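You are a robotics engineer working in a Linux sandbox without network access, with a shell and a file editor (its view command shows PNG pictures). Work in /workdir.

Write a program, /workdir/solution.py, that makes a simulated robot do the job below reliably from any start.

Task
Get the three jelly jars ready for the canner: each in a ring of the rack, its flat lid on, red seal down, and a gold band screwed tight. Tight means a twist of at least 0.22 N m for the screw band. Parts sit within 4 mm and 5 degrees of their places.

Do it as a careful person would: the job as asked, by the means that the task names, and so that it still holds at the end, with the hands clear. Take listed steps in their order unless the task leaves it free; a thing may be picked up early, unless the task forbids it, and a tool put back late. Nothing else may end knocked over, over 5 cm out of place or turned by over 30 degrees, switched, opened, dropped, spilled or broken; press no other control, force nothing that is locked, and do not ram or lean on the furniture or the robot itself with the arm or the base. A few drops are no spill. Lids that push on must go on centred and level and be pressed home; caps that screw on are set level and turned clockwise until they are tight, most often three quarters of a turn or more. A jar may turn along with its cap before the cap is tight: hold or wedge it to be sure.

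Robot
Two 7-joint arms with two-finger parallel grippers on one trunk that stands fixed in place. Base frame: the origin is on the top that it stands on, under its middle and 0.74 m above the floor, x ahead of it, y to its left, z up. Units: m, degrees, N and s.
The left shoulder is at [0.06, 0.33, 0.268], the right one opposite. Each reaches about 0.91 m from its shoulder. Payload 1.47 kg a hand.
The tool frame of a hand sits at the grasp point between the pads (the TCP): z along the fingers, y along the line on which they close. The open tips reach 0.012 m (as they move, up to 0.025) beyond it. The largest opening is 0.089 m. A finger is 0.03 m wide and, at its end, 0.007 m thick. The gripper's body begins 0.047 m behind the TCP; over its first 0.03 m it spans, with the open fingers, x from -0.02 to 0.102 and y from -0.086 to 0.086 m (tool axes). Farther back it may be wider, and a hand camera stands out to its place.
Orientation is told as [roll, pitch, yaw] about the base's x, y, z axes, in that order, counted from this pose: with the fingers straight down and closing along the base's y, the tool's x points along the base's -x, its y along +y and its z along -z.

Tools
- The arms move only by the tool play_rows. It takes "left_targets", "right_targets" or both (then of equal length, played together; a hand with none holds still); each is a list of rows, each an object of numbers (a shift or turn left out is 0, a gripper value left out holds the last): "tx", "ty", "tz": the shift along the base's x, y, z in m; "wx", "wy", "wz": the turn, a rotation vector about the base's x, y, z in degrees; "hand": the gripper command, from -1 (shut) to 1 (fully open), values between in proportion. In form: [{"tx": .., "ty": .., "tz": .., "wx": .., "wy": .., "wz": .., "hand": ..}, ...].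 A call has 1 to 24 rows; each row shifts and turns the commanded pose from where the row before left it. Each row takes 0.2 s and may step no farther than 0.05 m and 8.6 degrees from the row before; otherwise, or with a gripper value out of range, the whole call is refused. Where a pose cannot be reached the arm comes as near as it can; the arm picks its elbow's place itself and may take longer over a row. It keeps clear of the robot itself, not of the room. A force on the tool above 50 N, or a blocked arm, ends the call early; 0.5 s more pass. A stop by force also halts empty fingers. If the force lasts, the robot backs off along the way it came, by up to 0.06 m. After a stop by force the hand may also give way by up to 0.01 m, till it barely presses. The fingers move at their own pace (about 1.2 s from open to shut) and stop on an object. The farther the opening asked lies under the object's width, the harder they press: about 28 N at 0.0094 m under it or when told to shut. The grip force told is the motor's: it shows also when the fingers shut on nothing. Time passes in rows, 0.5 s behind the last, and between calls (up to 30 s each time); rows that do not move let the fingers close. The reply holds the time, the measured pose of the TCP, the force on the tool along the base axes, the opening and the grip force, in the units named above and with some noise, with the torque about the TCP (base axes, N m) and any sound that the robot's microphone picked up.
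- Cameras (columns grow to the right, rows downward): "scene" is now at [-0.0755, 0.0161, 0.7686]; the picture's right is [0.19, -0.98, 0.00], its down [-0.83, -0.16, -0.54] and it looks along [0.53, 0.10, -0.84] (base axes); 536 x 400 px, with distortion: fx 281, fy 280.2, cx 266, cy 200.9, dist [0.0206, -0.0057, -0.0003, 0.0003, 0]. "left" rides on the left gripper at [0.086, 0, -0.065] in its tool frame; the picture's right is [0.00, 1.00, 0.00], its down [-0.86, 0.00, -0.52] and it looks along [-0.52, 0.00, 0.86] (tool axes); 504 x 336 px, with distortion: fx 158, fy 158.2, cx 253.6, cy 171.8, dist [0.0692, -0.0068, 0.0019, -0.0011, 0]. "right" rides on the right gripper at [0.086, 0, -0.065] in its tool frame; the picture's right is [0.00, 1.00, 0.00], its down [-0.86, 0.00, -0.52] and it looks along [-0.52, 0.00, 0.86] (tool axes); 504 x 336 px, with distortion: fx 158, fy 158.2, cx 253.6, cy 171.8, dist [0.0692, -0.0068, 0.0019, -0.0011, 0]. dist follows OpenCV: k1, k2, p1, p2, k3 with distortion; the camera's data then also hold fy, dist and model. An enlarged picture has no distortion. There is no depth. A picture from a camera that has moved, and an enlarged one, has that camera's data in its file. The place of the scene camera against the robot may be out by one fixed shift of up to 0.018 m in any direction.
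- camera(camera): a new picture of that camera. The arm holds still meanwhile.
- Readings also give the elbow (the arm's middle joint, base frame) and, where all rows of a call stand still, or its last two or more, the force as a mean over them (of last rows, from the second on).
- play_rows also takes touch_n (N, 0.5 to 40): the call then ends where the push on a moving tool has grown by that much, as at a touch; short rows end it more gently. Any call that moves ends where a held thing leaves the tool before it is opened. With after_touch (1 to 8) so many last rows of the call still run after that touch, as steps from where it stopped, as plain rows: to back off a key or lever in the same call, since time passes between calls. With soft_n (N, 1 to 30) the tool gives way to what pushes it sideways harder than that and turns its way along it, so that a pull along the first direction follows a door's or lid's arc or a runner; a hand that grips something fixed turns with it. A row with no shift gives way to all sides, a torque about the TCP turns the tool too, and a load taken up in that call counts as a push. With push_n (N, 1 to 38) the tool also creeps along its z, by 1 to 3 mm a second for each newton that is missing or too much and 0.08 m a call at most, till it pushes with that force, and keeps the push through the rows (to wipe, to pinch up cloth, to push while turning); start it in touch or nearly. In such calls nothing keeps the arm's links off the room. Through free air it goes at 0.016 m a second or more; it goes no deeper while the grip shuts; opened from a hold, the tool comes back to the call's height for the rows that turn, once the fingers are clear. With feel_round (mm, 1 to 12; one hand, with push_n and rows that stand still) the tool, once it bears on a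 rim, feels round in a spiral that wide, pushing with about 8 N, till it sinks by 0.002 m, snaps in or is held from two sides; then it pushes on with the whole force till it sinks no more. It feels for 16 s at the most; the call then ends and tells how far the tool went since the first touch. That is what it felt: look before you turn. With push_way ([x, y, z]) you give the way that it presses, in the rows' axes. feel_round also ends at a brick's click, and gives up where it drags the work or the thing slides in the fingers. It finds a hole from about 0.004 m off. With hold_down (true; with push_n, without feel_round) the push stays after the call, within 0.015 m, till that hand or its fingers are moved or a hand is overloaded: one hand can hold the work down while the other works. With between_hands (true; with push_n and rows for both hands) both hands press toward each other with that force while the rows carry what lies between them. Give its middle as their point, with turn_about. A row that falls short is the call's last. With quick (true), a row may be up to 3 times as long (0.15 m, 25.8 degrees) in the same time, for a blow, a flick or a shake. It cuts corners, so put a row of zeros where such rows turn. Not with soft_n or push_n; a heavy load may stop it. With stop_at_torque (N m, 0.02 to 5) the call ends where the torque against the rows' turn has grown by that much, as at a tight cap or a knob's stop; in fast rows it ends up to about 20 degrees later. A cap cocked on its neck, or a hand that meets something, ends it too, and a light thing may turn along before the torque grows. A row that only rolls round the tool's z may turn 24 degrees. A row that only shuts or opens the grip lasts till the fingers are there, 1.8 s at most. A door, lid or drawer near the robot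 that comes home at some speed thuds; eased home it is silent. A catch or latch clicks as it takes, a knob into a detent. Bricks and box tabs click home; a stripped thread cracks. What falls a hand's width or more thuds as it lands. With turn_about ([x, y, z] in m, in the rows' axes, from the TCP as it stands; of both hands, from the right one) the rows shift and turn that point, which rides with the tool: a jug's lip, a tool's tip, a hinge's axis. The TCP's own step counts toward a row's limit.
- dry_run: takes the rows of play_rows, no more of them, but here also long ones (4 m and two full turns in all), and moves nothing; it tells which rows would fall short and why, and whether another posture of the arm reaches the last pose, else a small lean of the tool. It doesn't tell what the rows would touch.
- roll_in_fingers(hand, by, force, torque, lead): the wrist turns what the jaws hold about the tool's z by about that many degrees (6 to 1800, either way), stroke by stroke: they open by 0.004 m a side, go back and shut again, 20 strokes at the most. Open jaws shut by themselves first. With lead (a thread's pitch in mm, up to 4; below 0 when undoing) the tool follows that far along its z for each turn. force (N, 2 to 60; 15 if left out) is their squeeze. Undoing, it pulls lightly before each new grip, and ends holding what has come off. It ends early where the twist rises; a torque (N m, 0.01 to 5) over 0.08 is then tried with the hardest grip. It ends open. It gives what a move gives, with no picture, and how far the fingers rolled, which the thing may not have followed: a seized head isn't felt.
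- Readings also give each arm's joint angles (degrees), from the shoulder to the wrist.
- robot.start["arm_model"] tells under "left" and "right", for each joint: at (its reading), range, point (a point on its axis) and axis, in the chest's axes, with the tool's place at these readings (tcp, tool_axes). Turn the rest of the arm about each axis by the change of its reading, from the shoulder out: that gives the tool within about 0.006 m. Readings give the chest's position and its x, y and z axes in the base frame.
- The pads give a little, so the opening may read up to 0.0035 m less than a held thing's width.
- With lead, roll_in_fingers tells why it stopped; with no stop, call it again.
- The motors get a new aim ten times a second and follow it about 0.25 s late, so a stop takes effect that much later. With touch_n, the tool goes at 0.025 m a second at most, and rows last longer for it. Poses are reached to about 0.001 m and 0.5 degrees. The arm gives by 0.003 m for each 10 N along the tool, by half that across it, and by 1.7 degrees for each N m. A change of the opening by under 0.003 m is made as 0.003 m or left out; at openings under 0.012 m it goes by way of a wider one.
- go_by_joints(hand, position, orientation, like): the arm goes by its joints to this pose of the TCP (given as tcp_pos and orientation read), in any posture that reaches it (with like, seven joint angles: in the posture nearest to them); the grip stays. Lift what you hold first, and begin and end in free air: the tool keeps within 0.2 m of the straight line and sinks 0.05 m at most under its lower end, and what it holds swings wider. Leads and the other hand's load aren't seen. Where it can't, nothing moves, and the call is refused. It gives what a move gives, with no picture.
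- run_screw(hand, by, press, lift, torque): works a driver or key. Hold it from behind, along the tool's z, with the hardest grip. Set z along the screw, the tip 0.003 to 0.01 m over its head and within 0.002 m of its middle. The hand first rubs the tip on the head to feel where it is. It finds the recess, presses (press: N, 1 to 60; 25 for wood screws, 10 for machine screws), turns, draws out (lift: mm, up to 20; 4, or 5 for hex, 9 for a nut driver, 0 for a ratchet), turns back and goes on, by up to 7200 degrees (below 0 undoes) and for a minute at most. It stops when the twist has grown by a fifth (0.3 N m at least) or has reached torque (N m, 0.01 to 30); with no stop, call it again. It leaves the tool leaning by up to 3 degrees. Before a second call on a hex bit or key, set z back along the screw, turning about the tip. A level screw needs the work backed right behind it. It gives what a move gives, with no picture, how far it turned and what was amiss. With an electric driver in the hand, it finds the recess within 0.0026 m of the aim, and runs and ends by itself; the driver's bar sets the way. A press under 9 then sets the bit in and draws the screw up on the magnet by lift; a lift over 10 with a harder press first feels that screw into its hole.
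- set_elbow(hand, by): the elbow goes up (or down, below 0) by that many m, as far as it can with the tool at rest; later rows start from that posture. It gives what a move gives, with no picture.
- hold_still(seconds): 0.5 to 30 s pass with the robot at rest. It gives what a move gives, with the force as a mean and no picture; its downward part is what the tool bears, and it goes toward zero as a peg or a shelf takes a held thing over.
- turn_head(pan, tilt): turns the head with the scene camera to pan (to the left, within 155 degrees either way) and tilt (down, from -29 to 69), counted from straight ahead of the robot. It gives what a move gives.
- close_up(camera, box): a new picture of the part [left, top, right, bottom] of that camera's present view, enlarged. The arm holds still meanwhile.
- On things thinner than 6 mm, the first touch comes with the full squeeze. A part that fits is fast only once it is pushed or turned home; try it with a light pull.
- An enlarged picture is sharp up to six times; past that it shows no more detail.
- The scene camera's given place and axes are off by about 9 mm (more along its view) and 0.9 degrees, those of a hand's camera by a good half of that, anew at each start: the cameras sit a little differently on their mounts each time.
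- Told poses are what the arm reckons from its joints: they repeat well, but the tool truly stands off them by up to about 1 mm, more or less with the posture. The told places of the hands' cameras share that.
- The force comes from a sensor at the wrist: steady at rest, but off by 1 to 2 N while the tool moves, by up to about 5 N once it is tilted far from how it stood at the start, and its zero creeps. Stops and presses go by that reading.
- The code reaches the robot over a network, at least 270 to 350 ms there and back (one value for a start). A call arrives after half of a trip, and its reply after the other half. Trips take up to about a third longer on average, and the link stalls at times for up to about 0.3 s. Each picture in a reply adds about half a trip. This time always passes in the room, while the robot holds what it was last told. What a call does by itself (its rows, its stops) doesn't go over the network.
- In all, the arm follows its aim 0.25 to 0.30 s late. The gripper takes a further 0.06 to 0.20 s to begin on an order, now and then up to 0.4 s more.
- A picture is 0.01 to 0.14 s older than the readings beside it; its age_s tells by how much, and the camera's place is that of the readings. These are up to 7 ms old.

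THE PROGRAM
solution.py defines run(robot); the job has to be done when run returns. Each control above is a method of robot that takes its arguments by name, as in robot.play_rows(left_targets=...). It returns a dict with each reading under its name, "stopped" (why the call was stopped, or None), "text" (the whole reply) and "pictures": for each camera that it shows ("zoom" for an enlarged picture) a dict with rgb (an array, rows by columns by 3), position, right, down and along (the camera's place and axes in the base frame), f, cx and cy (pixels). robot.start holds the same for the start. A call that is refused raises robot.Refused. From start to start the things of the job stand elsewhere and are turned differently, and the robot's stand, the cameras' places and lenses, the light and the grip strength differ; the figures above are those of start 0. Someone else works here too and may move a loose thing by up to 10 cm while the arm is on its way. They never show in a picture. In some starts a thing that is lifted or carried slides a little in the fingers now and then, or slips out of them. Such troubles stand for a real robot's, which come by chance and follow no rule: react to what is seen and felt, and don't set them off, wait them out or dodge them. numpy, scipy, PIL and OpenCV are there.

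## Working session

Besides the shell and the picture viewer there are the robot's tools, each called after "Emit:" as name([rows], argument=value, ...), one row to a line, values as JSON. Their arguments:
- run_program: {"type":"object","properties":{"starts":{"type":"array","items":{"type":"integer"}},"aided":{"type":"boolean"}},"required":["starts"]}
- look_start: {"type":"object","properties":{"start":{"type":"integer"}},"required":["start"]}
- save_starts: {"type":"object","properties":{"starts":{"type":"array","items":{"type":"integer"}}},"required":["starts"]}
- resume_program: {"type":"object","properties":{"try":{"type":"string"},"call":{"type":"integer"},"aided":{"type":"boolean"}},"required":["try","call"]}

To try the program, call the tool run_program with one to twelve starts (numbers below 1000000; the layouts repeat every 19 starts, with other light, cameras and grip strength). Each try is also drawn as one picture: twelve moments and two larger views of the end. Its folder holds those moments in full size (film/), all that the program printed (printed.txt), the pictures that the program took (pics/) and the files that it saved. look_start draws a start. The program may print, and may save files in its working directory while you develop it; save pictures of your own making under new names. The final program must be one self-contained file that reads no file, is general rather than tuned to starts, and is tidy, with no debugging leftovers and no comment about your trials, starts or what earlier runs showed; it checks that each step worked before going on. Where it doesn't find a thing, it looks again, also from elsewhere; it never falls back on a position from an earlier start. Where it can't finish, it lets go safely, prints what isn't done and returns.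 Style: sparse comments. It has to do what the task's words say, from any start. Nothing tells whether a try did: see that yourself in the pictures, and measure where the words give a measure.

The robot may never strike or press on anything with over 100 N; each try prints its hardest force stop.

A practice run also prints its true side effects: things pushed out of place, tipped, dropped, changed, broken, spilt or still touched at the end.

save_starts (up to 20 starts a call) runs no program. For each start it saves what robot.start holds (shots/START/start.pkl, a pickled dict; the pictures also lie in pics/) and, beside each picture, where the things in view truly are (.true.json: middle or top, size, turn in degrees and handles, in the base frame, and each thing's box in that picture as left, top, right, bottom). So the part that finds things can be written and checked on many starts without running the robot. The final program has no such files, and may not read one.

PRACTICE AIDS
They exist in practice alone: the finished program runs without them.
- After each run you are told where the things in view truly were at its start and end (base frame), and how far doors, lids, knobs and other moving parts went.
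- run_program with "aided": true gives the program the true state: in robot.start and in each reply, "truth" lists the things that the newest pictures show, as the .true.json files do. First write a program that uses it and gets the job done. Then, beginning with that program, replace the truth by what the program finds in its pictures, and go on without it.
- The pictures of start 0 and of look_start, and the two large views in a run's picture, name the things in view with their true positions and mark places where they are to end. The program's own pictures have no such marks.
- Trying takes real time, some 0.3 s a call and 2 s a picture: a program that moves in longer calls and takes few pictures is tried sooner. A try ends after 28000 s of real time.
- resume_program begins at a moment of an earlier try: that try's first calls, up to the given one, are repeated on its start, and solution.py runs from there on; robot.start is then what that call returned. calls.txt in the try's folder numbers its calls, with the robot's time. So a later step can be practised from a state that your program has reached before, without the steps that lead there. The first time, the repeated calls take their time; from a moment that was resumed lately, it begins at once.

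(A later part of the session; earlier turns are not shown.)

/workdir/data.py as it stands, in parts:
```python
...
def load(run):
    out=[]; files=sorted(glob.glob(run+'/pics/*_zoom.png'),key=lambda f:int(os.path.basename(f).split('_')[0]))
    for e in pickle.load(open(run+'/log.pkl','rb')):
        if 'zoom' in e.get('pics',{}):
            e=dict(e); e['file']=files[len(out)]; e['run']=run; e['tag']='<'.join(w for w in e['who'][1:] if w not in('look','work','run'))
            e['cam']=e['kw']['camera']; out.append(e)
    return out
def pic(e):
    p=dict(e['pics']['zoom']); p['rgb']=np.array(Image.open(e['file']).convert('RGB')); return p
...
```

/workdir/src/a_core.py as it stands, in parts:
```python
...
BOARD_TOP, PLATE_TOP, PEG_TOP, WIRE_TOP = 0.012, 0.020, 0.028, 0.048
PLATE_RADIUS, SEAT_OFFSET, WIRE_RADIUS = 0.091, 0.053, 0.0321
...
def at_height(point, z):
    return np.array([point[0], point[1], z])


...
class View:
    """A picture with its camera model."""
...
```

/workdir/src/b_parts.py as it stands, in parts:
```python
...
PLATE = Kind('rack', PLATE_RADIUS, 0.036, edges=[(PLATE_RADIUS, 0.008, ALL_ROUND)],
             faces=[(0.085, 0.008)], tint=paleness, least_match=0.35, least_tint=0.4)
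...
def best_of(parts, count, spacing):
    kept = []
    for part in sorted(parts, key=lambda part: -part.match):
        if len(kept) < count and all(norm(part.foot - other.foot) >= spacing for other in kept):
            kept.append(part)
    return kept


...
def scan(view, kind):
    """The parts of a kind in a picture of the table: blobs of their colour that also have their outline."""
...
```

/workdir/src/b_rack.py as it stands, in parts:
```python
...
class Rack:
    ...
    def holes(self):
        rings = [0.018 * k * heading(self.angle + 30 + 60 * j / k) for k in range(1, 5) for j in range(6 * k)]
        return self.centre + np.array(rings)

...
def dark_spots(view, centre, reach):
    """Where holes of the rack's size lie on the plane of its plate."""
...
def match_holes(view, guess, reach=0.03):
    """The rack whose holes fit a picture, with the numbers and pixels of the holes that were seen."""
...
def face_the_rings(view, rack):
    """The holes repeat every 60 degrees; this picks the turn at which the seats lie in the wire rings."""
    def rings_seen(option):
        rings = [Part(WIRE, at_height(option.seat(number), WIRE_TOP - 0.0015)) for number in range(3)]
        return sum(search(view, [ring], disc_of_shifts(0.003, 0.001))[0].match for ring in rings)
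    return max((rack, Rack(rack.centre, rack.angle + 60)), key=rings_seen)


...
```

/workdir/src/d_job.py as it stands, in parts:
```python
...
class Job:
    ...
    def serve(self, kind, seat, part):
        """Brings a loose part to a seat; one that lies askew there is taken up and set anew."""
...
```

```bash
cd /workdir && cat runs/018_start3/trace.txt | cut -c1-200; echo; grep "#" runs/018_start9/trace.txt | grep -v "park\|pose_for" | cut -c1-260 | head -70; cat show.py
```

```text
1 go_by_joints swing<park<find_rack<get_bearings  t2.2 l [0.3795, 0.4004, 0.2605] [0.0, -0.1, 90.2] F[0.1, -0.2, -0.1] T[0.04, 0.02, 0.0] w0.0887 g0.1 q[43, -43, -43, 137, -28, 78, -75]  
2 go_by_joints swing<park<find_rack<get_bearings  t5.5 r [0.3796, -0.3996, 0.2597] [0.2, 0.2, -89.8] F[0.2, -0.2, -0.1] T[0.04, 0.03, 0.01] w0.0887 g0.1 q[43, -43, -43, 137, -28, 78, -75]  
   # park -> None
3 close_up scene<find_rack<get_bearings 
4 close_up scene<find_rack<get_bearings 
5 go_by_joints swing<get_bearings  t8.5 l [0.3782, 0.0421, 0.1899] [0.0, -0.4, 49.8] F[-0.1, 0.6, 0.3] T[-0.1, -0.01, 0.01] w0.0887 g0.1 q[55, -5, -12, 129, -2, 56, -87]  
6 close_up look<get_bearings 
7 go_by_joints swing<get_bearings  t11.4 l [0.4145, 0.0236, 0.1901] [0.0, 0.2, 120.1] F[-0.2, 0.0, -0.4] T[0.0, -0.03, 0.0] w0.0887 g0.0 q[51, 2, -10, 121, 0, 57, -20]  
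8 close_up look<get_bearings 
9 go_by_joints swing<get_bearings  t14.4 l [0.3405, 0.0207, 0.1898] [-0.1, 0.2, -170.1] F[0.0, 0.1, -0.2] T[0.0, 0.02, 0.0] w0.0887 g0.1 q[52, -7, -4, 132, -1, 56, 58]  
10 close_up look<get_bearings 
11 go_by_joints swing<get_bearings  t17.2 l [0.4035, -0.0245, 0.1901] [-0.2, 0.0, -100.0] F[0.0, -0.1, -0.3] T[0.01, 0.0, 0.0] w0.0887 g0.1 q[56, 7, -10, 115, 2, 58, 125]  
12 close_up look<get_bearings 
   # get_bearings TROUBLE the rack is not in view

   # get_bearings -> [[0.3998, 0.0247, 0.02] -59.9899 [0.43, 0.025] [0.327, 0.148] [0.0103, -0.0003, 0.0026, -0.0033, -0.0028, -0.0099] [-0.0, 0.0062, 0.0024, 0.0098, 0.0054, 0.0075] [0.0057, -0.0009, -0.0018, 0.0061, -0.0066, -0.0031]]
   # note_loose -> [<jar [514.5, -172.5, 12.0] lean[0.0, 0.0] m0.97> <jar [410.0, -284.5, 12.0] lean[0.0, 0.0] m0.97> <jar [300.5, -282.5, 12.0] lean[0.0, 0.0] m0.95> <lid [485.5, 176.0, 28.0] lean[0.0, 0.0] m0.99> <lid [485.5, 242.5, 28.0] lean[0.0, 0.0] m0.9
   # next_pair jar -> [seat1 <jar [514.5, -172.5, 12.0] lean[0.0, 0.0] m0.97>]
   # locate -> None
   # locate -> None
   # locate -> None
   # inspect right seat1 -> None
   # check right seat1 -> None
   # locate -> <jar [513.4, -172.9, 11.6] lean[-0.0, -0.0] m0.95>
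   # locate -> None
   # fetch TROUBLE a jar is no longer where it was seen
   # serve TROUBLE a jar is no longer where it was seen
   # recover -> None
   # note_loose -> [<jar [410.0, -284.5, 12.0] lean[0.0, 0.0] m0.97> <jar [300.5, -282.5, 12.0] lean[0.0, 0.0] m0.94> <jar [512.5, -112.5, 12.0] lean[0.0, 0.0] m0.94> <lid [485.5, 176.0, 28.0] lean[0.0, 0.0] m0.99> <lid [485.5, 242.5, 28.0] lean[0.0, 0.0] m0.9
   # next_pair jar -> [seat1 <jar [512.5, -112.5, 12.0] lean[0.0, 0.0] m0.94>]
   # locate -> None
   # locate -> None
   # locate -> None
   # inspect right seat1 -> None
   # check right seat1 -> None
   # locate -> <jar [511.0, -111.4, 11.8] lean[0.0, -0.0] m0.92>
   # locate -> <jar [511.2, -111.9, 12.5] lean[-0.0, 0.0] m0.90>
   # fetch right -> <jar [511.2, -111.9, 12.5] lean[-0.0, 0.0] m0.90>
   # in_hand right jar -> <jar [425.8, 70.7, 66.3] lean[-0.1, 0.2] m0.59>
   # lower right -> 0.0007
   # deliver right jar -> None
   # locate -> None
   # locate -> None
   # locate -> <jar [425.5, 71.4, 19.3] lean[-0.0, -0.0] m0.96>
   # locate -> <jar [425.5, 71.4, 20.4] lean[0.0, -0.0] m0.85>
   # inspect right seat1 -> <jar [425.5, 71.4, 20.4] lean[0.0, -0.0] m0.85>
   # sits_right seat1 -> True
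   # check right seat1 -> <jar [425.5, 71.4, 20.4] lean[0.0, -0.0] m0.85>
   # serve jar seat1 -> None
   # note_loose -> [<jar [410.0, -284.5, 12.0] lean[0.0, 0.0] m0.97> <jar [300.5, -282.5, 12.0] lean[0.0, 0.0] m0.95> <jar [530.5, -69.0, 12.0] lean[0.0, 0.0] m0.75> <lid [485.5, 176.0, 28.0] lean[0.0, 0.0] m0.99> <lid [485.5, 244.0, 28.0] lean[0.0, 0.0] m0.99
   # next_pair jar -> [seat2 <jar [530.5, -69.0, 12.0] lean[0.0, 0.0] m0.75>]
   # locate -> None
   # locate -> None
   # locate -> None
   # inspect right seat2 -> None
   # check right seat2 -> None
   # locate -> None
   # fetch TROUBLE a jar is no longer where it was seen
   # serve TROUBLE a jar is no longer where it was seen
   # recover -> None
   # note_loose -> [<jar [410.0, -284.5, 12.0] lean[0.0, 0.0] m0.97> <jar [302.0, -282.5, 12.0] lean[0.0, 0.0] m0.95> <jar [530.5, -69.0, 12.0] lean[0.0, 0.0] m0.75> <lid [485.5, 176.0, 28.0] lean[0.0, 0.0] m0.99> <lid [485.5, 242.5, 28.0] lean[0.0, 0.0] m0.99
   # next_pair jar -> [seat2 <jar [302.0, -282.5, 12.0] lean[0.0, 0.0] m0.95>]
   # locate -> None
   # locate -> <lid [349.1, 28.7, 94.4] lean[0.4, -0.3] m0.67>
   # locate -> None
   # locate -> None
   # inspect right seat2 -> None
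   # check right seat2 -> None
   # locate -> <jar [300.7, -282.4, 12.2] lean[0.0, 0.0] m0.95>
   # locate -> <jar [300.6, -282.4, 12.3] lean[0.0, 0.0] m0.95>
   # fetch right -> <jar [300.6, -282.4, 12.3] lean[0.0, 0.0] m0.95>
   # in_hand right jar -> <jar [347.2, 24.7, 66.2] lean[-0.2, -0.1] m0.00>
   # lower right -> 0.0006
   # deliver right jar -> None
   # locate -> None
   # locate -> None
   # locate -> <jar [346.8, 24.2, 19.6] lean[-0.0, -0.0] m0.96>
   # locate -> <jar [346.9, 24.2, 20.4] lean[-0.0, 0.0] m0.93>
   # inspect right seat2 -> <jar [346.9, 24.2, 20.4] lean[-0.0, 0.0] m0.93>
   # sits_right seat2 -> True
   # check right seat2 -> <jar [346.9, 24.2, 20.4] lean[-0.0, 0.0] m0.93>
   # serve jar seat2 -> None
   # note_loose -> [<jar [410.0, -284.5, 12.0] lean[0.0, 0.0] m0.97> <lid [485.5, 176.0, 28.0] lean[0.0, 0.0] m0.99> <lid [485.5, 242.5, 28.0] lean[0.0, 0.0] m0.99> <lid [485.5, 310.0, 28.0] lean[0.0, 0.0] m0.98> <band [362.0, 216.0, 12.0] lean[0.0, 0.0] m0.95
   # next_pair jar -> [seat0 <jar [410.0, -284.5, 12.0] lean[0.0, 0.0] m0.97>]
   # locate -> None
import sys
from vis import *
r=sys.argv[1]; D=load(r); ims=[];lab=[]
a=[int(x) for x in sys.argv[2:]]
for e in D:
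    if (a[0]<=e['n']<=a[1] if len(a)==2 else e['n'] in a): ims.append(pic(e)['rgb']); lab.append(f"{e['n']} {e['tag']}")
sheet(ims,cols=min(4,len(ims)),scale=0.9 if len(ims)>3 else 1.25,labels=lab)
```

```bash
cd /workdir && grep -n -B12 -A6 "TROUBLE" runs/018_start4/trace.txt | cut -c1-220 | head -60; ls runs/018_start3/pics
```

```text
609-        lid [0.349, 0.026, 0.1] y161.0 t0 | jar [0.348, 0.025, 0.06] y-108.0 t0 | band [0.348, 0.025, 0.101] y72.0 t0
610-   # deliver left band -> None
611-260 play_rows move<reach<swing<inspect {} t458.4 l [0.3489, 0.0256, 0.19] [-0.3, -0.2, 174.8] F[-0.4, -0.7, -0.3] T[0.11, -0.05, 0.01] w0.0718 g0.1 q[56, -7, -9, 131, -1, 56, 42]  
612-        lid [0.349, 0.026, 0.1] y161.0 t0 | jar [0.348, 0.025, 0.06] y-108.0 t0 | band [0.348, 0.025, 0.101] y72.0 t0
613-261 go_by_joints swing<inspect<check<serve  t459.7 l [0.2748, 0.0264, 0.1901] [-0.2, 0.2, 180.0] F[-0.1, -0.9, 0.3] T[0.14, -0.01, 0.01] w0.0718 g0.0 q[68, -17, -13, 140, -5, 56, 59]  
614-262 close_up look<inspect<check<serve 
615-263 go_by_joints swing<park<find_rack<inspect  t463.9 l [0.38, 0.4001, 0.2596] [-0.2, -0.2, 89.8] F[-0.6, -0.6, 0.2] T[0.1, -0.08, 0.02] w0.0718 g0.1 q[43, -43, -43, 138, -29, 78, -75]  
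616-   # park -> None
617-264 close_up scene<find_rack<inspect<check 
618-265 close_up scene<find_rack<inspect<check 
619-266 close_up scene<find_rack<inspect<check 
620-267 close_up scene<find_rack<inspect<check 
621:   # inspect TROUBLE the rack is not in view
622:   # check TROUBLE the rack is not in view
623:   # serve TROUBLE the rack is not in view
624-   # recover -> None
625-   # park -> None
626-268 close_up scene<survey<step 
627-269 close_up scene<survey<step 
628-270 close_up scene<survey<step 
629-   # note_loose -> [<band [340.5, 379.5, 8.0] lean[-17.0, 0.0] m0.84>]
000_left.json
000_left.png
000_right.json
000_right.png
000_scene.json
000_scene.png
004_zoom.json
004_zoom.png
005_zoom.json
005_zoom.png
007_zoom.json
007_zoom.png
010_zoom.json
010_zoom.png
012_zoom.json
012_zoom.png
015_zoom.json
015_zoom.png
```

```bash
cd /workdir && cat data.py vis.py && python3 show.py 018_start3 3 4 6 8 10 12 && cp pics/a.png pics/a1.png && python3 show.py 018_start4 262 264 265 266 267 && cp pics/a.png pics/a2.png
```

```text
import pickle,glob,os,numpy as np
from PIL import Image
def load(run):
    out=[]; files=sorted(glob.glob(run+'/pics/*_zoom.png'),key=lambda f:int(os.path.basename(f).split('_')[0]))
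    for e in pickle.load(open(run+'/log.pkl','rb')):
        if 'zoom' in e.get('pics',{}):
            e=dict(e); e['file']=files[len(out)]; e['run']=run; e['tag']='<'.join(w for w in e['who'][1:] if w not in('look','work','run'))
            e['cam']=e['kw']['camera']; out.append(e)
    return out
def pic(e):
    p=dict(e['pics']['zoom']); p['rgb']=np.array(Image.open(e['file']).convert('RGB')); return p
def sheet(ims,out='pics/a.png',cols=4,scale=1.0,labels=None):
    from PIL import ImageDraw
    ims=[Image.fromarray(np.clip(i,0,255).astype(np.uint8)).convert('RGB') if isinstance(i,np.ndarray) else i for i in ims]
    ims=[im.resize((int(im.width*scale),int(im.height*scale)),Image.LANCZOS) for im in ims]
    W=max(i.width for i in ims);H=max(i.height for i in ims); rows=(len(ims)+cols-1)//cols
    M=Image.new('RGB',(W*cols,H*rows))
    for k,im in enumerate(ims):
        M.paste(im,((k%cols)*W,(k//cols)*H))
        if labels: ImageDraw.Draw(M).text(((k%cols)*W+3,(k//cols)*H+3),str(labels[k]),fill=(0,255,0))
    M.save(out)
import glob
for f in ['src/a_core.py']+sorted(glob.glob('src/[bc]_*.py')): exec(compile(open(f).read(),f,'exec'))
from data import *
RUNS=['runs/011_start0']+['runs/016_start%d'%k for k in (1,2,3,9,14,18)]
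np.set_printoptions(suppress=True,linewidth=200,precision=4)
CAMS=pickle.load(open('cams.pkl','rb'))
TN={'jelly jar':'jar','flat lid':'lid','screw band':'band'}
HT={'jar':.08,'lid':.004,'band':.015}
def view_of(e): return View(pic(e),CAMS[e['run'],e['cam']] if e['cam']!='scene' else np.zeros(6))
def tcp(e): return np.array(e['state'][e['cam']+'_tcp_pos'])
def tool(e): return Rotation.from_euler('xyz',e['state'][e['cam']+'_orientation'],degrees=True).as_matrix()@FINGERS_DOWN
def subject(e):
    v=view_of(e); mid=np.array(v.rgb.shape[1::-1])/2
    T=[t for t in e['truth'] if t['name'] in TN]
    t=min(T,key=lambda t:apart(t['centre'],tcp(e))+0.1*abs(t['centre'][2]-tcp(e)[2]+0.02))
    return TN[t['name']],t
KN={'jar':JAR,'lid':LID,'band':BAND}
def draw(v,parts,cols=((0,255,0),(255,0,255),(0,255,255))):
    im=v.rgb.copy()
    for p,c in zip(parts,cols):
        s,px,n=p.outline(v)
        for q in px: cv2.circle(im,(int(round(q[0]*8)),int(round(q[1]*8))),8,c,-1,cv2.LINE_AA,3)
    return im
def grid(reach,step,e1=(1,0,0),e2=(0,1,0)):
    g=np.arange(-reach,reach+1e-9,step); a,b=np.meshgrid(g,g); m=np.hypot(a,b)<=reach*1.05
    return a[m][:,None]*np.array(e1)+b[m][:,None]*np.array(e2)Traceback (most recent call last):
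  File "/workdir/show.py", line 3, in <module>
    r=sys.argv[1]; D=load(r); ims=[];lab=[]
                     ~~~~^^^
  File "/workdir/data.py", line 5, in load
    for e in pickle.load(open(run+'/log.pkl','rb')):
                         ~~~~^^^^^^^^^^^^^^^^^^^^^
FileNotFoundError: [Errno 2] No such file or directory: '018_start3/log.pkl'
```

View /workdir/pics/a1.png

```text
The path /workdir/pics/a1.png does not exist. Please provide a valid path.
```

View /workdir/pics/a2.png

```text
The path /workdir/pics/a2.png does not exist. Please provide a valid path.
```

```bash
cd /workdir && python3 show.py runs/018_start3 3 4 6 8 10 12 && cp pics/a.png pics/a1.png && python3 show.py runs/018_start4 262 264 265 266 267 && cp pics/a.png pics/a2.png
```

```text
(no output)
```

View /workdir/pics/a1.png

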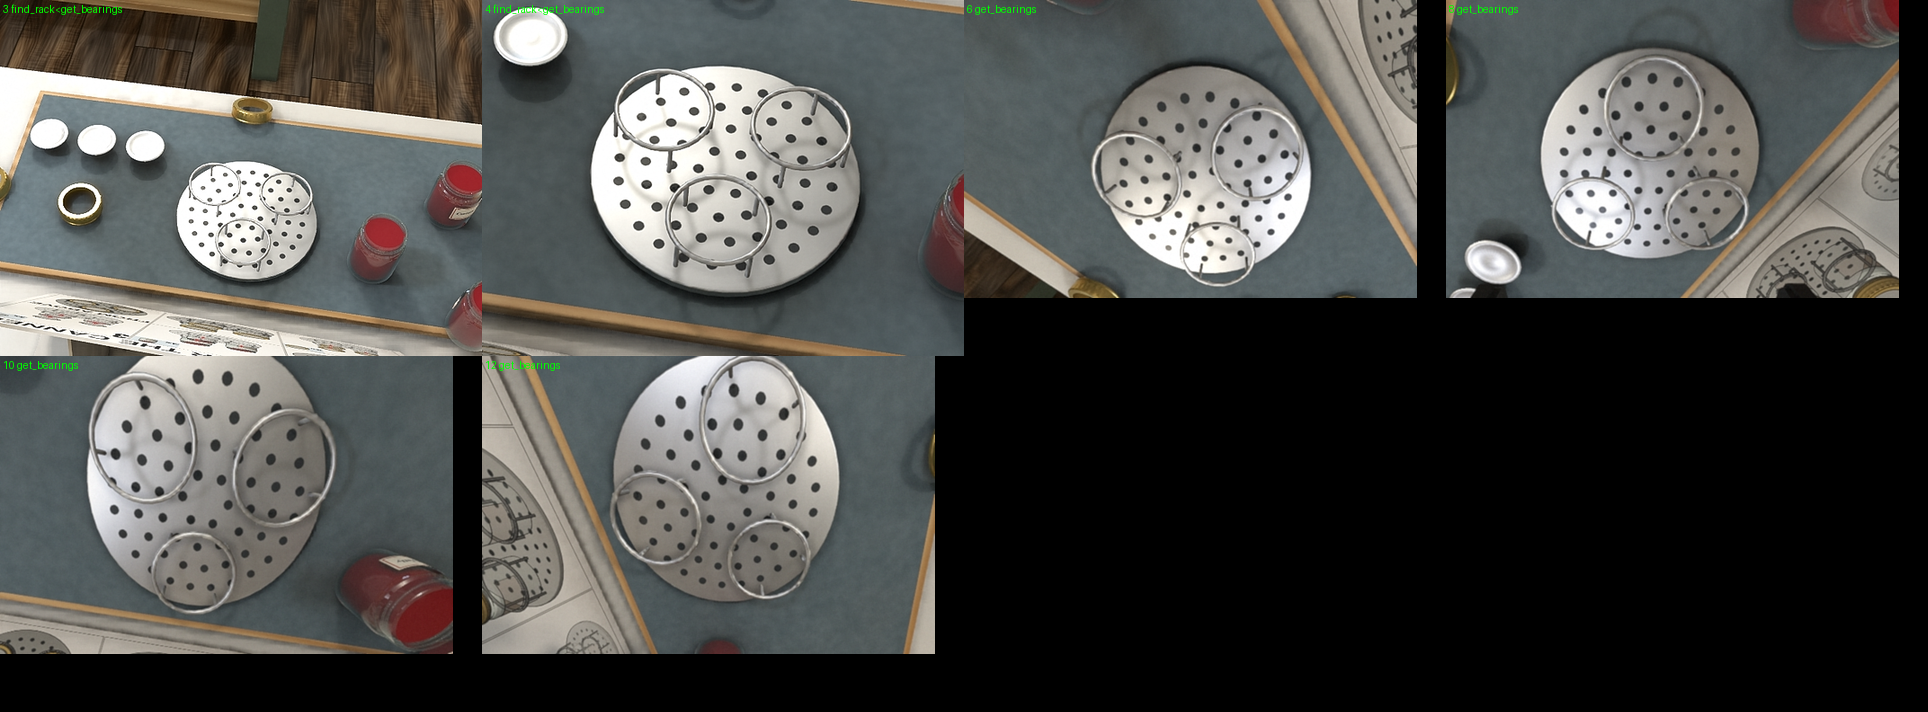

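View /workdir/pics/a2.png

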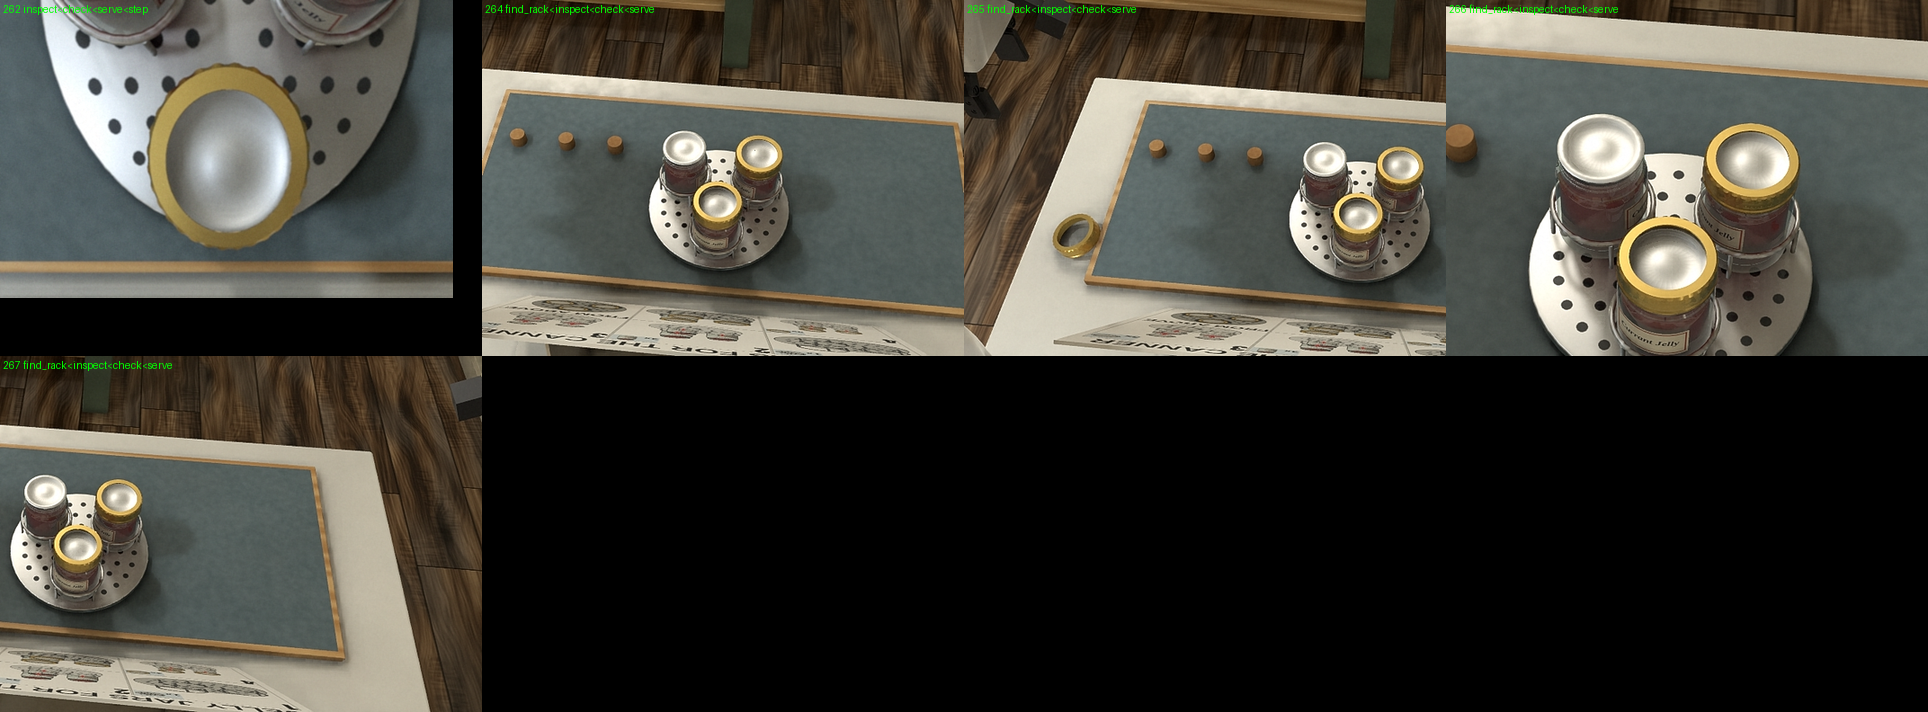

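```bash
cd /workdir && cat > t1.py <<'E'
from vis import *
D=load('runs/018_start3')
v=View(pic(D[1])); 
pl=best_of(scan(View(pic(D[0])),PLATE),3,.02); print([(p.foot,p.match) for p in pl])
r=match_holes(v,Rack(at_height(pl[0].foot,PLATE_TOP),0))[0]; r=face_the_rings(v,r); print(r)
for e in D[2:]:
    v=View(pic(e))
    sp=dark_spots(v,r.centre,PLATE_RADIUS+.03); print(e['n'],len(sp))
    try:
        m=match_holes(v,r); print(m[0],len(m[1]))
    except Trouble as t: print(t)
    g=cKDTree(Rack(np.array([.4,.025,.02]),60).holes()).query(sp); 
    d=sp-Rack(np.array([.4,.025,.02]),60).holes()[g[1]]; print((d[:,:2]*1000).round(0).T)
E
python3 t1.py
```

```text
[(array([0.3865, 0.0085, 0.012 ]), np.float64(0.9409235355776401))]
Rack(centre=array([0.3887, 0.0084, 0.02  ]), angle=np.float64(60.702922540893475))
6 45
Rack(centre=array([0.3977, 0.0249, 0.02  ]), angle=np.float64(59.89326049748469)) 45
[[ 1.  1.  1.  1.  0.  0.  0. -0. -0. -0. -0. -1. -1. -1. -1. -1. -1. -2. -2. -1. -2. -2. -2. -2. -3. -3. -3. -3. -3. -3. -3. -4. -4. -4. -4. -4. -4. -5. -5. -5. -5. -5. -6. -6. -6.]
 [-0.  1. -1.  2. -2.  0.  3. -3.  1. -1.  3. -0. -3.  2. -2.  3.  2. -2. -2.  0. -1.  3.  1. -1. -3.  2.  1. -2.  3. -2. -3. -1. -2.  3. -0. -3.  1.  2. -2.  0. -1. -2.  1. -1. -0.]]
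8 48
the rack is not in view
[[ 1.  1.  1.  1.  1.  1.  1.  1.  0. -0. -0. -0. -0. -0. -1. -1. -1. -1. -1. -1. -1. -2. -2. -2. -2. -2. -3. -3. -3. -2. -2. -2. -2. -3. -3. -3. -3. -4. -4. -4. -4. -4. -4. -4. -5. -5. -5. -5.]
 [-3. -2. -4. -1. -3. -4. -1. -6. -4. -0. -3. -6. -1. -5.  0. -6. -1. -5. -1. -5. -3.  1. -0. -5. -5. -2. -3. -3. -1. -5. -1. -5. -6.  1. -5. -1. -6.  0. -2. -5. -0. -3. -2. -5. -1. -2. -4. -3.]]
10 47
Rack(centre=array([0.406 , 0.0228, 0.02  ]), angle=np.float64(59.947508517622445)) 47
[[ 9.  9.  9.  8.  8.  8.  8.  8.  8.  8.  7.  7.  7.  7.  7.  7.  7.  7.  7.  7.  7.  6.  6.  6.  6.  6.  5.  5.  6.  5.  5.  5.  5.  5.  5.  5.  5.  5.  5.  4.  4.  4.  4.  4.  3.  3.  3.]
 [-2. -2. -3. -2. -2. -4. -0. -1.  0. -2. -5. -1. -4.  1. -5. -0. -4. -1. -3. -2. -3. -0. -1. -1. -3. -4. -2. -3. -0. -1. -4. -4.  1. -5. -0. -4. -2. -5.  0. -3. -4.  0. -2. -2. -3. -1. -2.]]
12 47
Rack(centre=array([0.4044, 0.0292, 0.02  ]), angle=np.float64(59.92590604916557)) 47
[[7. 7. 7. 7. 7. 7. 7. 6. 6. 6. 6. 6. 6. 6. 5. 5. 5. 5. 5. 5. 5. 4. 5. 4. 5. 4. 4. 4. 4. 4. 4. 4. 4. 3. 3. 3. 3. 3. 3. 3. 2. 2. 2. 2. 2. 1. 1.]
 [4. 5. 3. 5. 4. 2. 6. 5. 7. 4. 2. 3. 6. 5. 7. 1. 6. 2. 6. 3. 4. 3. 6. 6. 5. 2. 5. 4. 6. 6. 3. 2. 7. 1. 6. 3. 7. 4. 2. 3. 6. 2. 4. 5. 5. 3. 4.]]
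```

```bash
cd /workdir && for k in jar lid band; do echo $k; grep -h "# locate -> <$k" runs/018_start*/trace.txt runs/017_start0/trace.txt | sed 's/.* m\([0-9.]*\)>/\1/' | sort | tr '\n' ' '; echo; done; for k in jar lid band; do echo inhand $k; grep -h "# in_hand .* $k" runs/018_start*/trace.txt runs/017_start0/trace.txt | sed 's/.* m\([0-9.]*\)>/\1/' | sort | tr '\n' ' '; echo; done; grep -h "# lower" runs/018_start*/trace.txt | awk '{print $5}' | tr '\n' ' '; grep -h "# note_loose" runs/018_start*/trace.txt | grep -o "<[a-z]* [^>]*m0\.[0-7][0-9]>" | sort | uniq -c
```

```text
jar
0.78 0.81 0.81 0.82 0.83 0.83 0.84 0.84 0.84 0.85 0.85 0.85 0.85 0.87 0.87 0.88 0.88 0.89 0.89 0.90 0.90 0.90 0.90 0.91 0.91 0.91 0.91 0.91 0.92 0.93 0.93 0.93 0.93 0.94 0.94 0.94 0.94 0.94 0.94 0.95 0.95 0.95 0.95 0.95 0.95 0.95 0.95 0.95 0.95 0.95 0.95 0.95 0.95 0.95 0.95 0.95 0.96 0.96 0.96 0.96 0.96 0.96 0.96 0.96 0.96 0.96 0.96 0.96 0.96 0.96 0.96 0.97 0.97 
lid
0.65 0.66 0.66 0.67 0.69 0.69 0.70 0.73 0.75 0.77 0.77 0.78 0.78 0.78 0.79 0.79 0.80 0.81 0.82 0.82 0.82 0.83 0.83 0.83 0.84 0.84 0.85 0.85 0.86 0.86 0.87 0.87 0.87 0.87 0.87 0.87 0.87 0.87 0.88 0.88 0.88 0.88 0.88 0.89 0.89 0.89 0.89 0.89 0.90 0.90 0.90 0.90 0.90 0.90 0.91 0.91 0.92 0.92 0.92 0.93 0.93 0.93 0.93 0.94 0.94 0.95 0.95 0.95 0.95 0.95 0.95 0.95 0.96 0.96 0.96 0.96 
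band
0.73 0.76 0.78 0.78 0.78 0.78 0.79 0.79 0.79 0.79 0.79 0.80 0.80 0.80 0.80 0.80 0.80 0.80 0.80 0.81 0.81 0.81 0.81 0.81 0.81 0.81 0.81 0.82 0.82 0.82 0.82 0.83 0.83 0.83 0.83 0.84 0.84 0.84 0.84 0.84 0.84 0.85 0.85 0.85 0.85 0.85 0.85 0.85 0.86 0.86 0.86 0.86 0.86 0.86 0.86 0.87 0.87 0.87 0.87 0.87 0.87 0.87 0.87 0.87 0.87 0.88 0.88 0.88 0.88 0.88 0.88 0.88 0.89 0.89 0.89 0.89 0.90 0.90 0.90 0.90 0.90 0.90 0.90 0.90 0.91 0.91 0.91 0.91 0.91 0.91 0.91 0.91 0.91 0.92 0.92 0.92 0.92 0.92 0.92 0.93 0.93 0.93 0.93 0.93 0.93 0.94 0.96 0.96 
inhand jar
0.00 0.58 0.59 0.59 0.62 0.62 0.63 0.64 0.65 0.65 0.73 0.74 0.81 0.83 0.84 
inhand lid
0.00 0.00 0.00 0.58 0.62 0.63 0.63 0.64 0.66 0.66 0.67 0.71 
inhand band
0.79 0.79 0.83 0.84 0.85 0.85 0.86 0.86 0.86 0.87 0.88 0.88 0.89 0.89 0.90 0.90 0.90 
0.0007 0.0010 0.0010 0.0004 0.0000 -0.0016 0.0004 -0.0002 0.0054 0.0000 0.0014 0.0005 0.0258 0.0261 0.0229 -0.0003 0.0008 0.0007 0.0003 0.0105 -0.0003 0.0079 -0.0002 0.0002 0.0007 0.0006 0.0035 -0.0000 -0.0002 0.0011 0.0101 0.0002 0.0068 -0.0000 0.0003       1 <band [585.0, -75.0, 8.0] lean[0.0, 17.0] m0.72>
      8 <band [586.5, -73.5, 8.0] lean[0.0, 17.0] m0.74>
      2 <jar [530.5, -69.0, 12.0] lean[0.0, 0.0] m0.75>
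      1 <jar [530.5, -69.0, 12.0] lean[0.0, 0.0] m0.76>
      1 <jar [530.5, -70.5, 12.0] lean[0.0, 0.0] m0.77>
```

View /workdir/runs/018_start9/film.png

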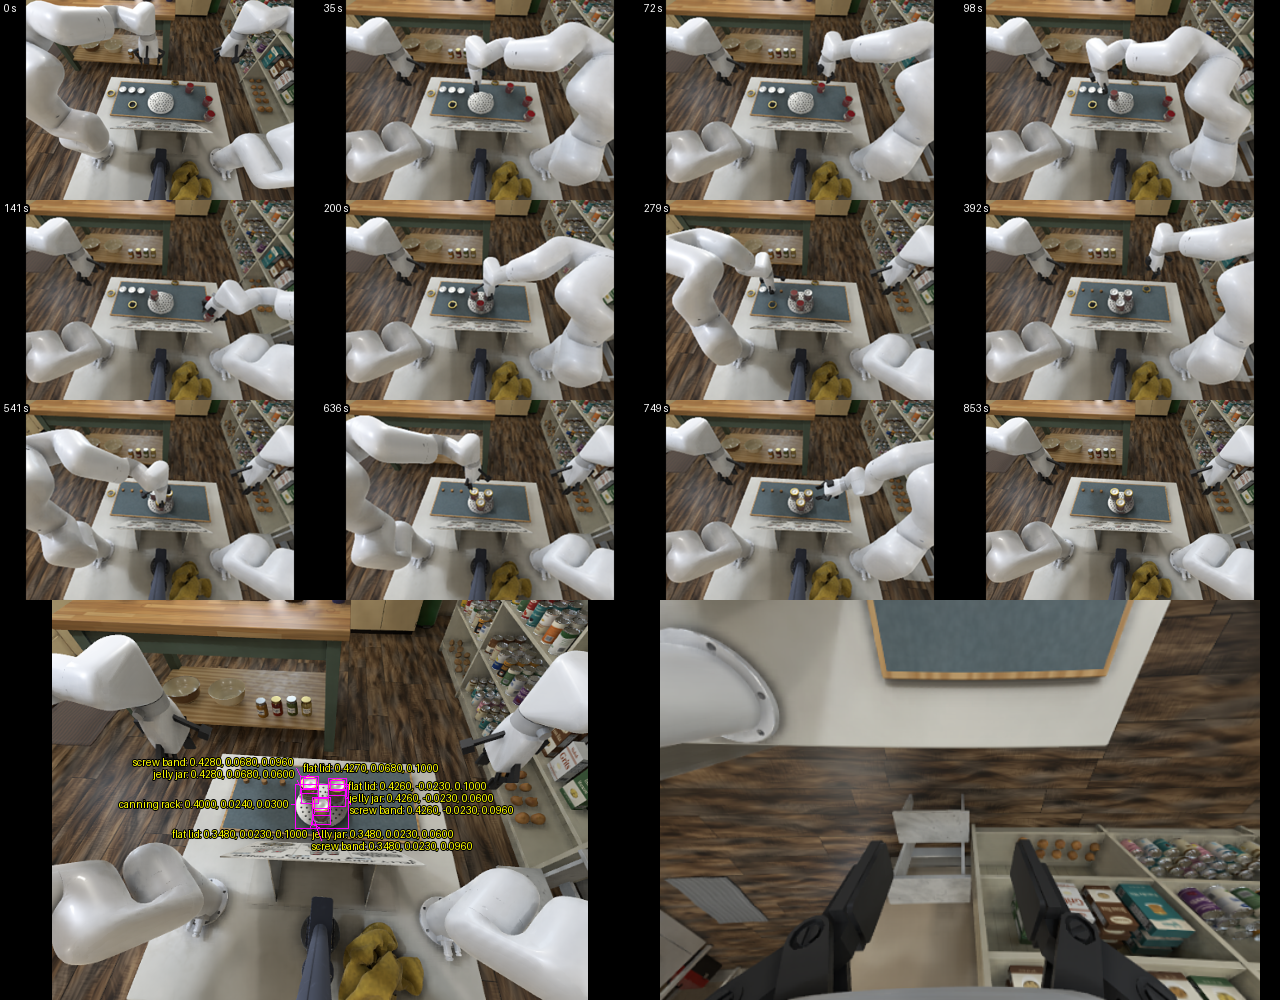

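```bash
cd /workdir && grep -n "# lower" runs/018_start*/trace.txt | awk '$6>0.003'; cat > tr.sh <<'E'
#!/bin/bash
# tr.sh run from to : trace lines, compact
sed -n "$2,$3p" $1/trace.txt | grep -v "# pose_for\|# park" | sed 's/ q\[[^]]*\]//; s/play_rows //; s/<serve.*{/ {/; s/<step//; s/, /,/g' | cut -c1-${4:-230}
E
chmod +x tr.sh
```

```text
runs/018_start4/trace.txt:745:   # lower left -> 0.0054
runs/018_start5/trace.txt:197:   # lower right -> 0.0258
runs/018_start5/trace.txt:204:   # lower right -> 0.0261
runs/018_start5/trace.txt:213:   # lower right -> 0.0229
runs/018_start5/trace.txt:508:   # lower left -> 0.0105
runs/018_start5/trace.txt:667:   # lower left -> 0.0079
runs/018_start9/trace.txt:252:   # lower right -> 0.0035
runs/018_start9/trace.txt:530:   # lower right -> 0.0101
runs/018_start9/trace.txt:693:   # lower left -> 0.0068
```

```bash
cd /workdir && ./tr.sh runs/018_start5 165 240 260
```

```text
80 go_by_joints swing<inspect<check<serve  t138.4 r [0.3892,0.0406,0.1898] [0.0,-0.2,120.2] F[-0.3,-0.1,0.3] T[0.03,-0.05,0.0] w0.0751 g0.0  
81 close_up look<inspect<check<serve 
   # locate -> None
   # locate -> None
   # locate -> None
   # inspect right seat0 -> None
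   # check right seat0 -> None
82 go_by_joints swing<fetch<serve  t142.2 r [0.3121,-0.2623,0.1901] [0.2,0.2,-150.0] F[0.3,-0.2,0.1] T[0.05,0.04,-0.01] w0.0751 g0.0  
        jar [0.312,-0.262,0.052] y141.0 t0
83 move<reach<fetch {} t143.7 r [0.3127,-0.2624,0.1598] [0.0,-0.3,-150.0] F[-0.1,0.1,0.2] T[0.0,-0.02,0.0] w0.0799 g0.0  
        jar [0.312,-0.262,0.052] y141.0 t0
84 close_up look<fetch<serve 
   # locate -> <jar [310.9,-263.4,11.4] lean[0.0,-0.0] m0.95>
85 move<reach<fetch {} t145.7 r [0.3113,-0.2632,0.1319] [-0.4,0.1,-150.0] F[0.0,-0.1,0.5] T[0.02,0.0,-0.01] w0.0799 g0.1  
        jar [0.312,-0.262,0.052] y141.0 t0
86 close_up look<fetch<serve 
   # locate -> <jar [311.1,-263.1,12.1] lean[-0.0,0.0] m0.96>
87 move<fetch {'touch_n': 4} t150.1 r [0.3108,-0.2638,0.0681] [0.3,0.1,-150.0] F[-0.1,0.2,0.3] T[-0.01,-0.01,0.0] w0.0799 g0.1  
        jar [0.312,-0.262,0.052] y141.0 t0
88 grip<fetch {} t152.3 r [0.3112,-0.2637,0.0683] [0.2,0.1,-150.0] F[-2.0,0.2,0.8] T[0.0,-0.04,-0.01] w0.0581 g27.3  
        jar [0.313,-0.263,0.052] y141.0 t0
   # fetch right -> <jar [311.1,-263.1,12.1] lean[-0.0,0.0] m0.96>
89 move<reach<travel<carry {} t157.2 r [0.4261,-0.0213,0.1221] [0.2,-0.1,130.3] F[0.1,0.0,-2.5] T[0.02,0.01,-0.01] w0.0581 g27.0  
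        jar [0.428,-0.024,0.106] y61.0 t0
90 close_up look<in_hand<carry<deliver 
   # in_hand right jar -> <jar [425.9,-21.4,69.1] lean[-0.1,0.2] m0.64>
91 move<lower<deliver {'touch_n': 4} t160.6 r [0.4258,-0.0205,0.0988] [0.2,-0.2,130.3] F[-0.2,0.6,-1.9] T[0.1,0.07,-0.01] w0.0581 g26.9 stopped in row 11 (right hand): the force on the tool changed by as much as was asked; the 
        jar [0.428,-0.023,0.083] y61.0 t0
   # lower right -> 0.0258
92 move<reach<deliver {} t162.1 r [0.4259,-0.0218,0.1065] [0.2,-0.1,130.3] F[0.0,-0.1,-2.5] T[0.04,0.0,-0.01] w0.0581 g26.8  
        jar [0.428,-0.024,0.09] y61.0 t0
93 close_up look<in_hand<deliver<serve 
   # in_hand right jar -> <jar [425.7,-21.8,53.8] lean[-0.1,0.2] m0.65>
94 move<lower<deliver {'touch_n': 4} t164.3 r [0.4261,-0.0206,0.0988] [0.2,-0.2,130.3] F[-0.2,0.7,-1.4] T[0.02,0.03,-0.01] w0.0581 g27.6 stopped in row 5 (right hand): the force on the tool changed by as much as was asked; the  
        jar [0.428,-0.023,0.083] y61.0 t0
   # lower right -> 0.0261
95 move<reach<deliver {} t165.8 r [0.4258,-0.0217,0.1062] [0.2,-0.1,130.3] F[0.2,0.0,-2.3] T[0.01,0.03,-0.01] w0.0581 g26.6  
        jar [0.428,-0.024,0.09] y61.0 t0
96 close_up look<in_hand<deliver<serve 
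   # in_hand right jar -> <jar [425.6,-21.8,49.2] lean[-0.1,0.2] m0.59>
97 move<reach<deliver {} t167.8 r [0.4279,-0.021,0.1062] [0.2,-0.1,130.3] F[-0.2,0.1,-2.4] T[0.0,-0.03,-0.01] w0.0581 g27.4  
        jar [0.43,-0.023,0.09] y61.0 t0
98 move<lower<deliver {'touch_n': 4} t169.5 r [0.4277,-0.0203,0.0999] [0.2,-0.2,130.3] F[-0.3,0.4,-1.5] T[0.06,0.04,0.0] w0.0581 g27.1 stopped in row 5 (right hand): the force on the tool changed by as much as was asked; the  
        jar [0.429,-0.023,0.084] y61.0 t0
   # lower right -> 0.0229
99 move<reach<deliver {} t171.0 r [0.4277,-0.0213,0.1076] [0.2,-0.1,130.3] F[0.0,-0.1,-2.3] T[0.04,0.0,0.0] w0.0581 g27.1  
        jar [0.43,-0.024,0.091] y61.0 t0
100 close_up look<in_hand<deliver<serve 
   # in_hand right jar -> <jar [427.5,-21.4,50.8] lean[-0.1,0.2] m0.58>
101 move<reach<deliver {} t172.9 r [0.4256,-0.02,0.1077] [0.2,-0.1,130.3] F[0.0,0.0,-2.2] T[0.02,0.0,0.0] w0.0581 g26.8  
        jar [0.427,-0.023,0.091] y61.0 t0
102 move<lower<deliver {'touch_n': 4} t176.3 r [0.4251,-0.02,0.0765] [0.2,-0.1,130.3] F[0.1,0.1,-2.1] T[0.0,0.01,-0.01] w0.0581 g27.9 stopped in row 13 (right hand): the force on the tool changed by as much as was asked; the 
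        jar [0.427,-0.022,0.06] y61.0 t0
   # lower right -> -0.0003
103 grip<let_go<deliver {} t177.8 r [0.4251,-0.0198,0.0765] [0.2,-0.1,130.3] F[0.2,0.1,0.3] T[0.01,0.03,-0.01] w0.0751 g0.1  
        jar [0.427,-0.022,0.06] y62.0 t0
104 move<reach<let_go<deliver {} t179.6 r [0.425,-0.0199,0.1604] [0.2,-0.1,130.3] F[0.2,0.3,0.3] T[-0.02,0.03,-0.01] w0.0751 g0.1  
        jar [0.427,-0.022,0.06] y62.0 t0
   # deliver right jar -> None
105 move<reach<swing<inspect {} t181.1 r [0.4252,-0.0197,0.1898] [0.2,-0.1,130.3] F[0.3,0.2,0.4] T[-0.01,0.05,-0.01] w0.0751 g0.1  
        jar [0.427,-0.022,0.06] y62.0 t0
106 go_by_joints swing<inspect<check<serve  t182.5 r [0.3885,0.0408,0.1896] [-0.1,0.2,120.2] F[-0.2,0.3,0.1] T[-0.01,-0.04,0.0] w0.0751 g0.1  
107 close_up look<inspect<check<serve 
   # locate -> None
   # locate -> None
   # locate -> <jar [426.0,-22.3,18.9] lean[-0.0,-0.0] m0.96>
108 move<reach<inspect<check {} t184.8 r [0.4259,-0.0226,0.1607] [-0.1,0.1,120.2] F[0.2,0.1,0.1] T[0.01,0.02,-0.01] w0.0751 g0.0  
        jar [0.427,-0.022,0.06] y62.0 t0
109 close_up look<inspect<check<serve 
   # locate -> <jar [426.1,-22.2,20.3] lean[0.0,-0.0] m0.78>
   # inspect right seat0 -> <jar [426.1,-22.2,20.3] lean[0.0,-0.0] m0.78>
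   # sits_right seat0 -> True
```

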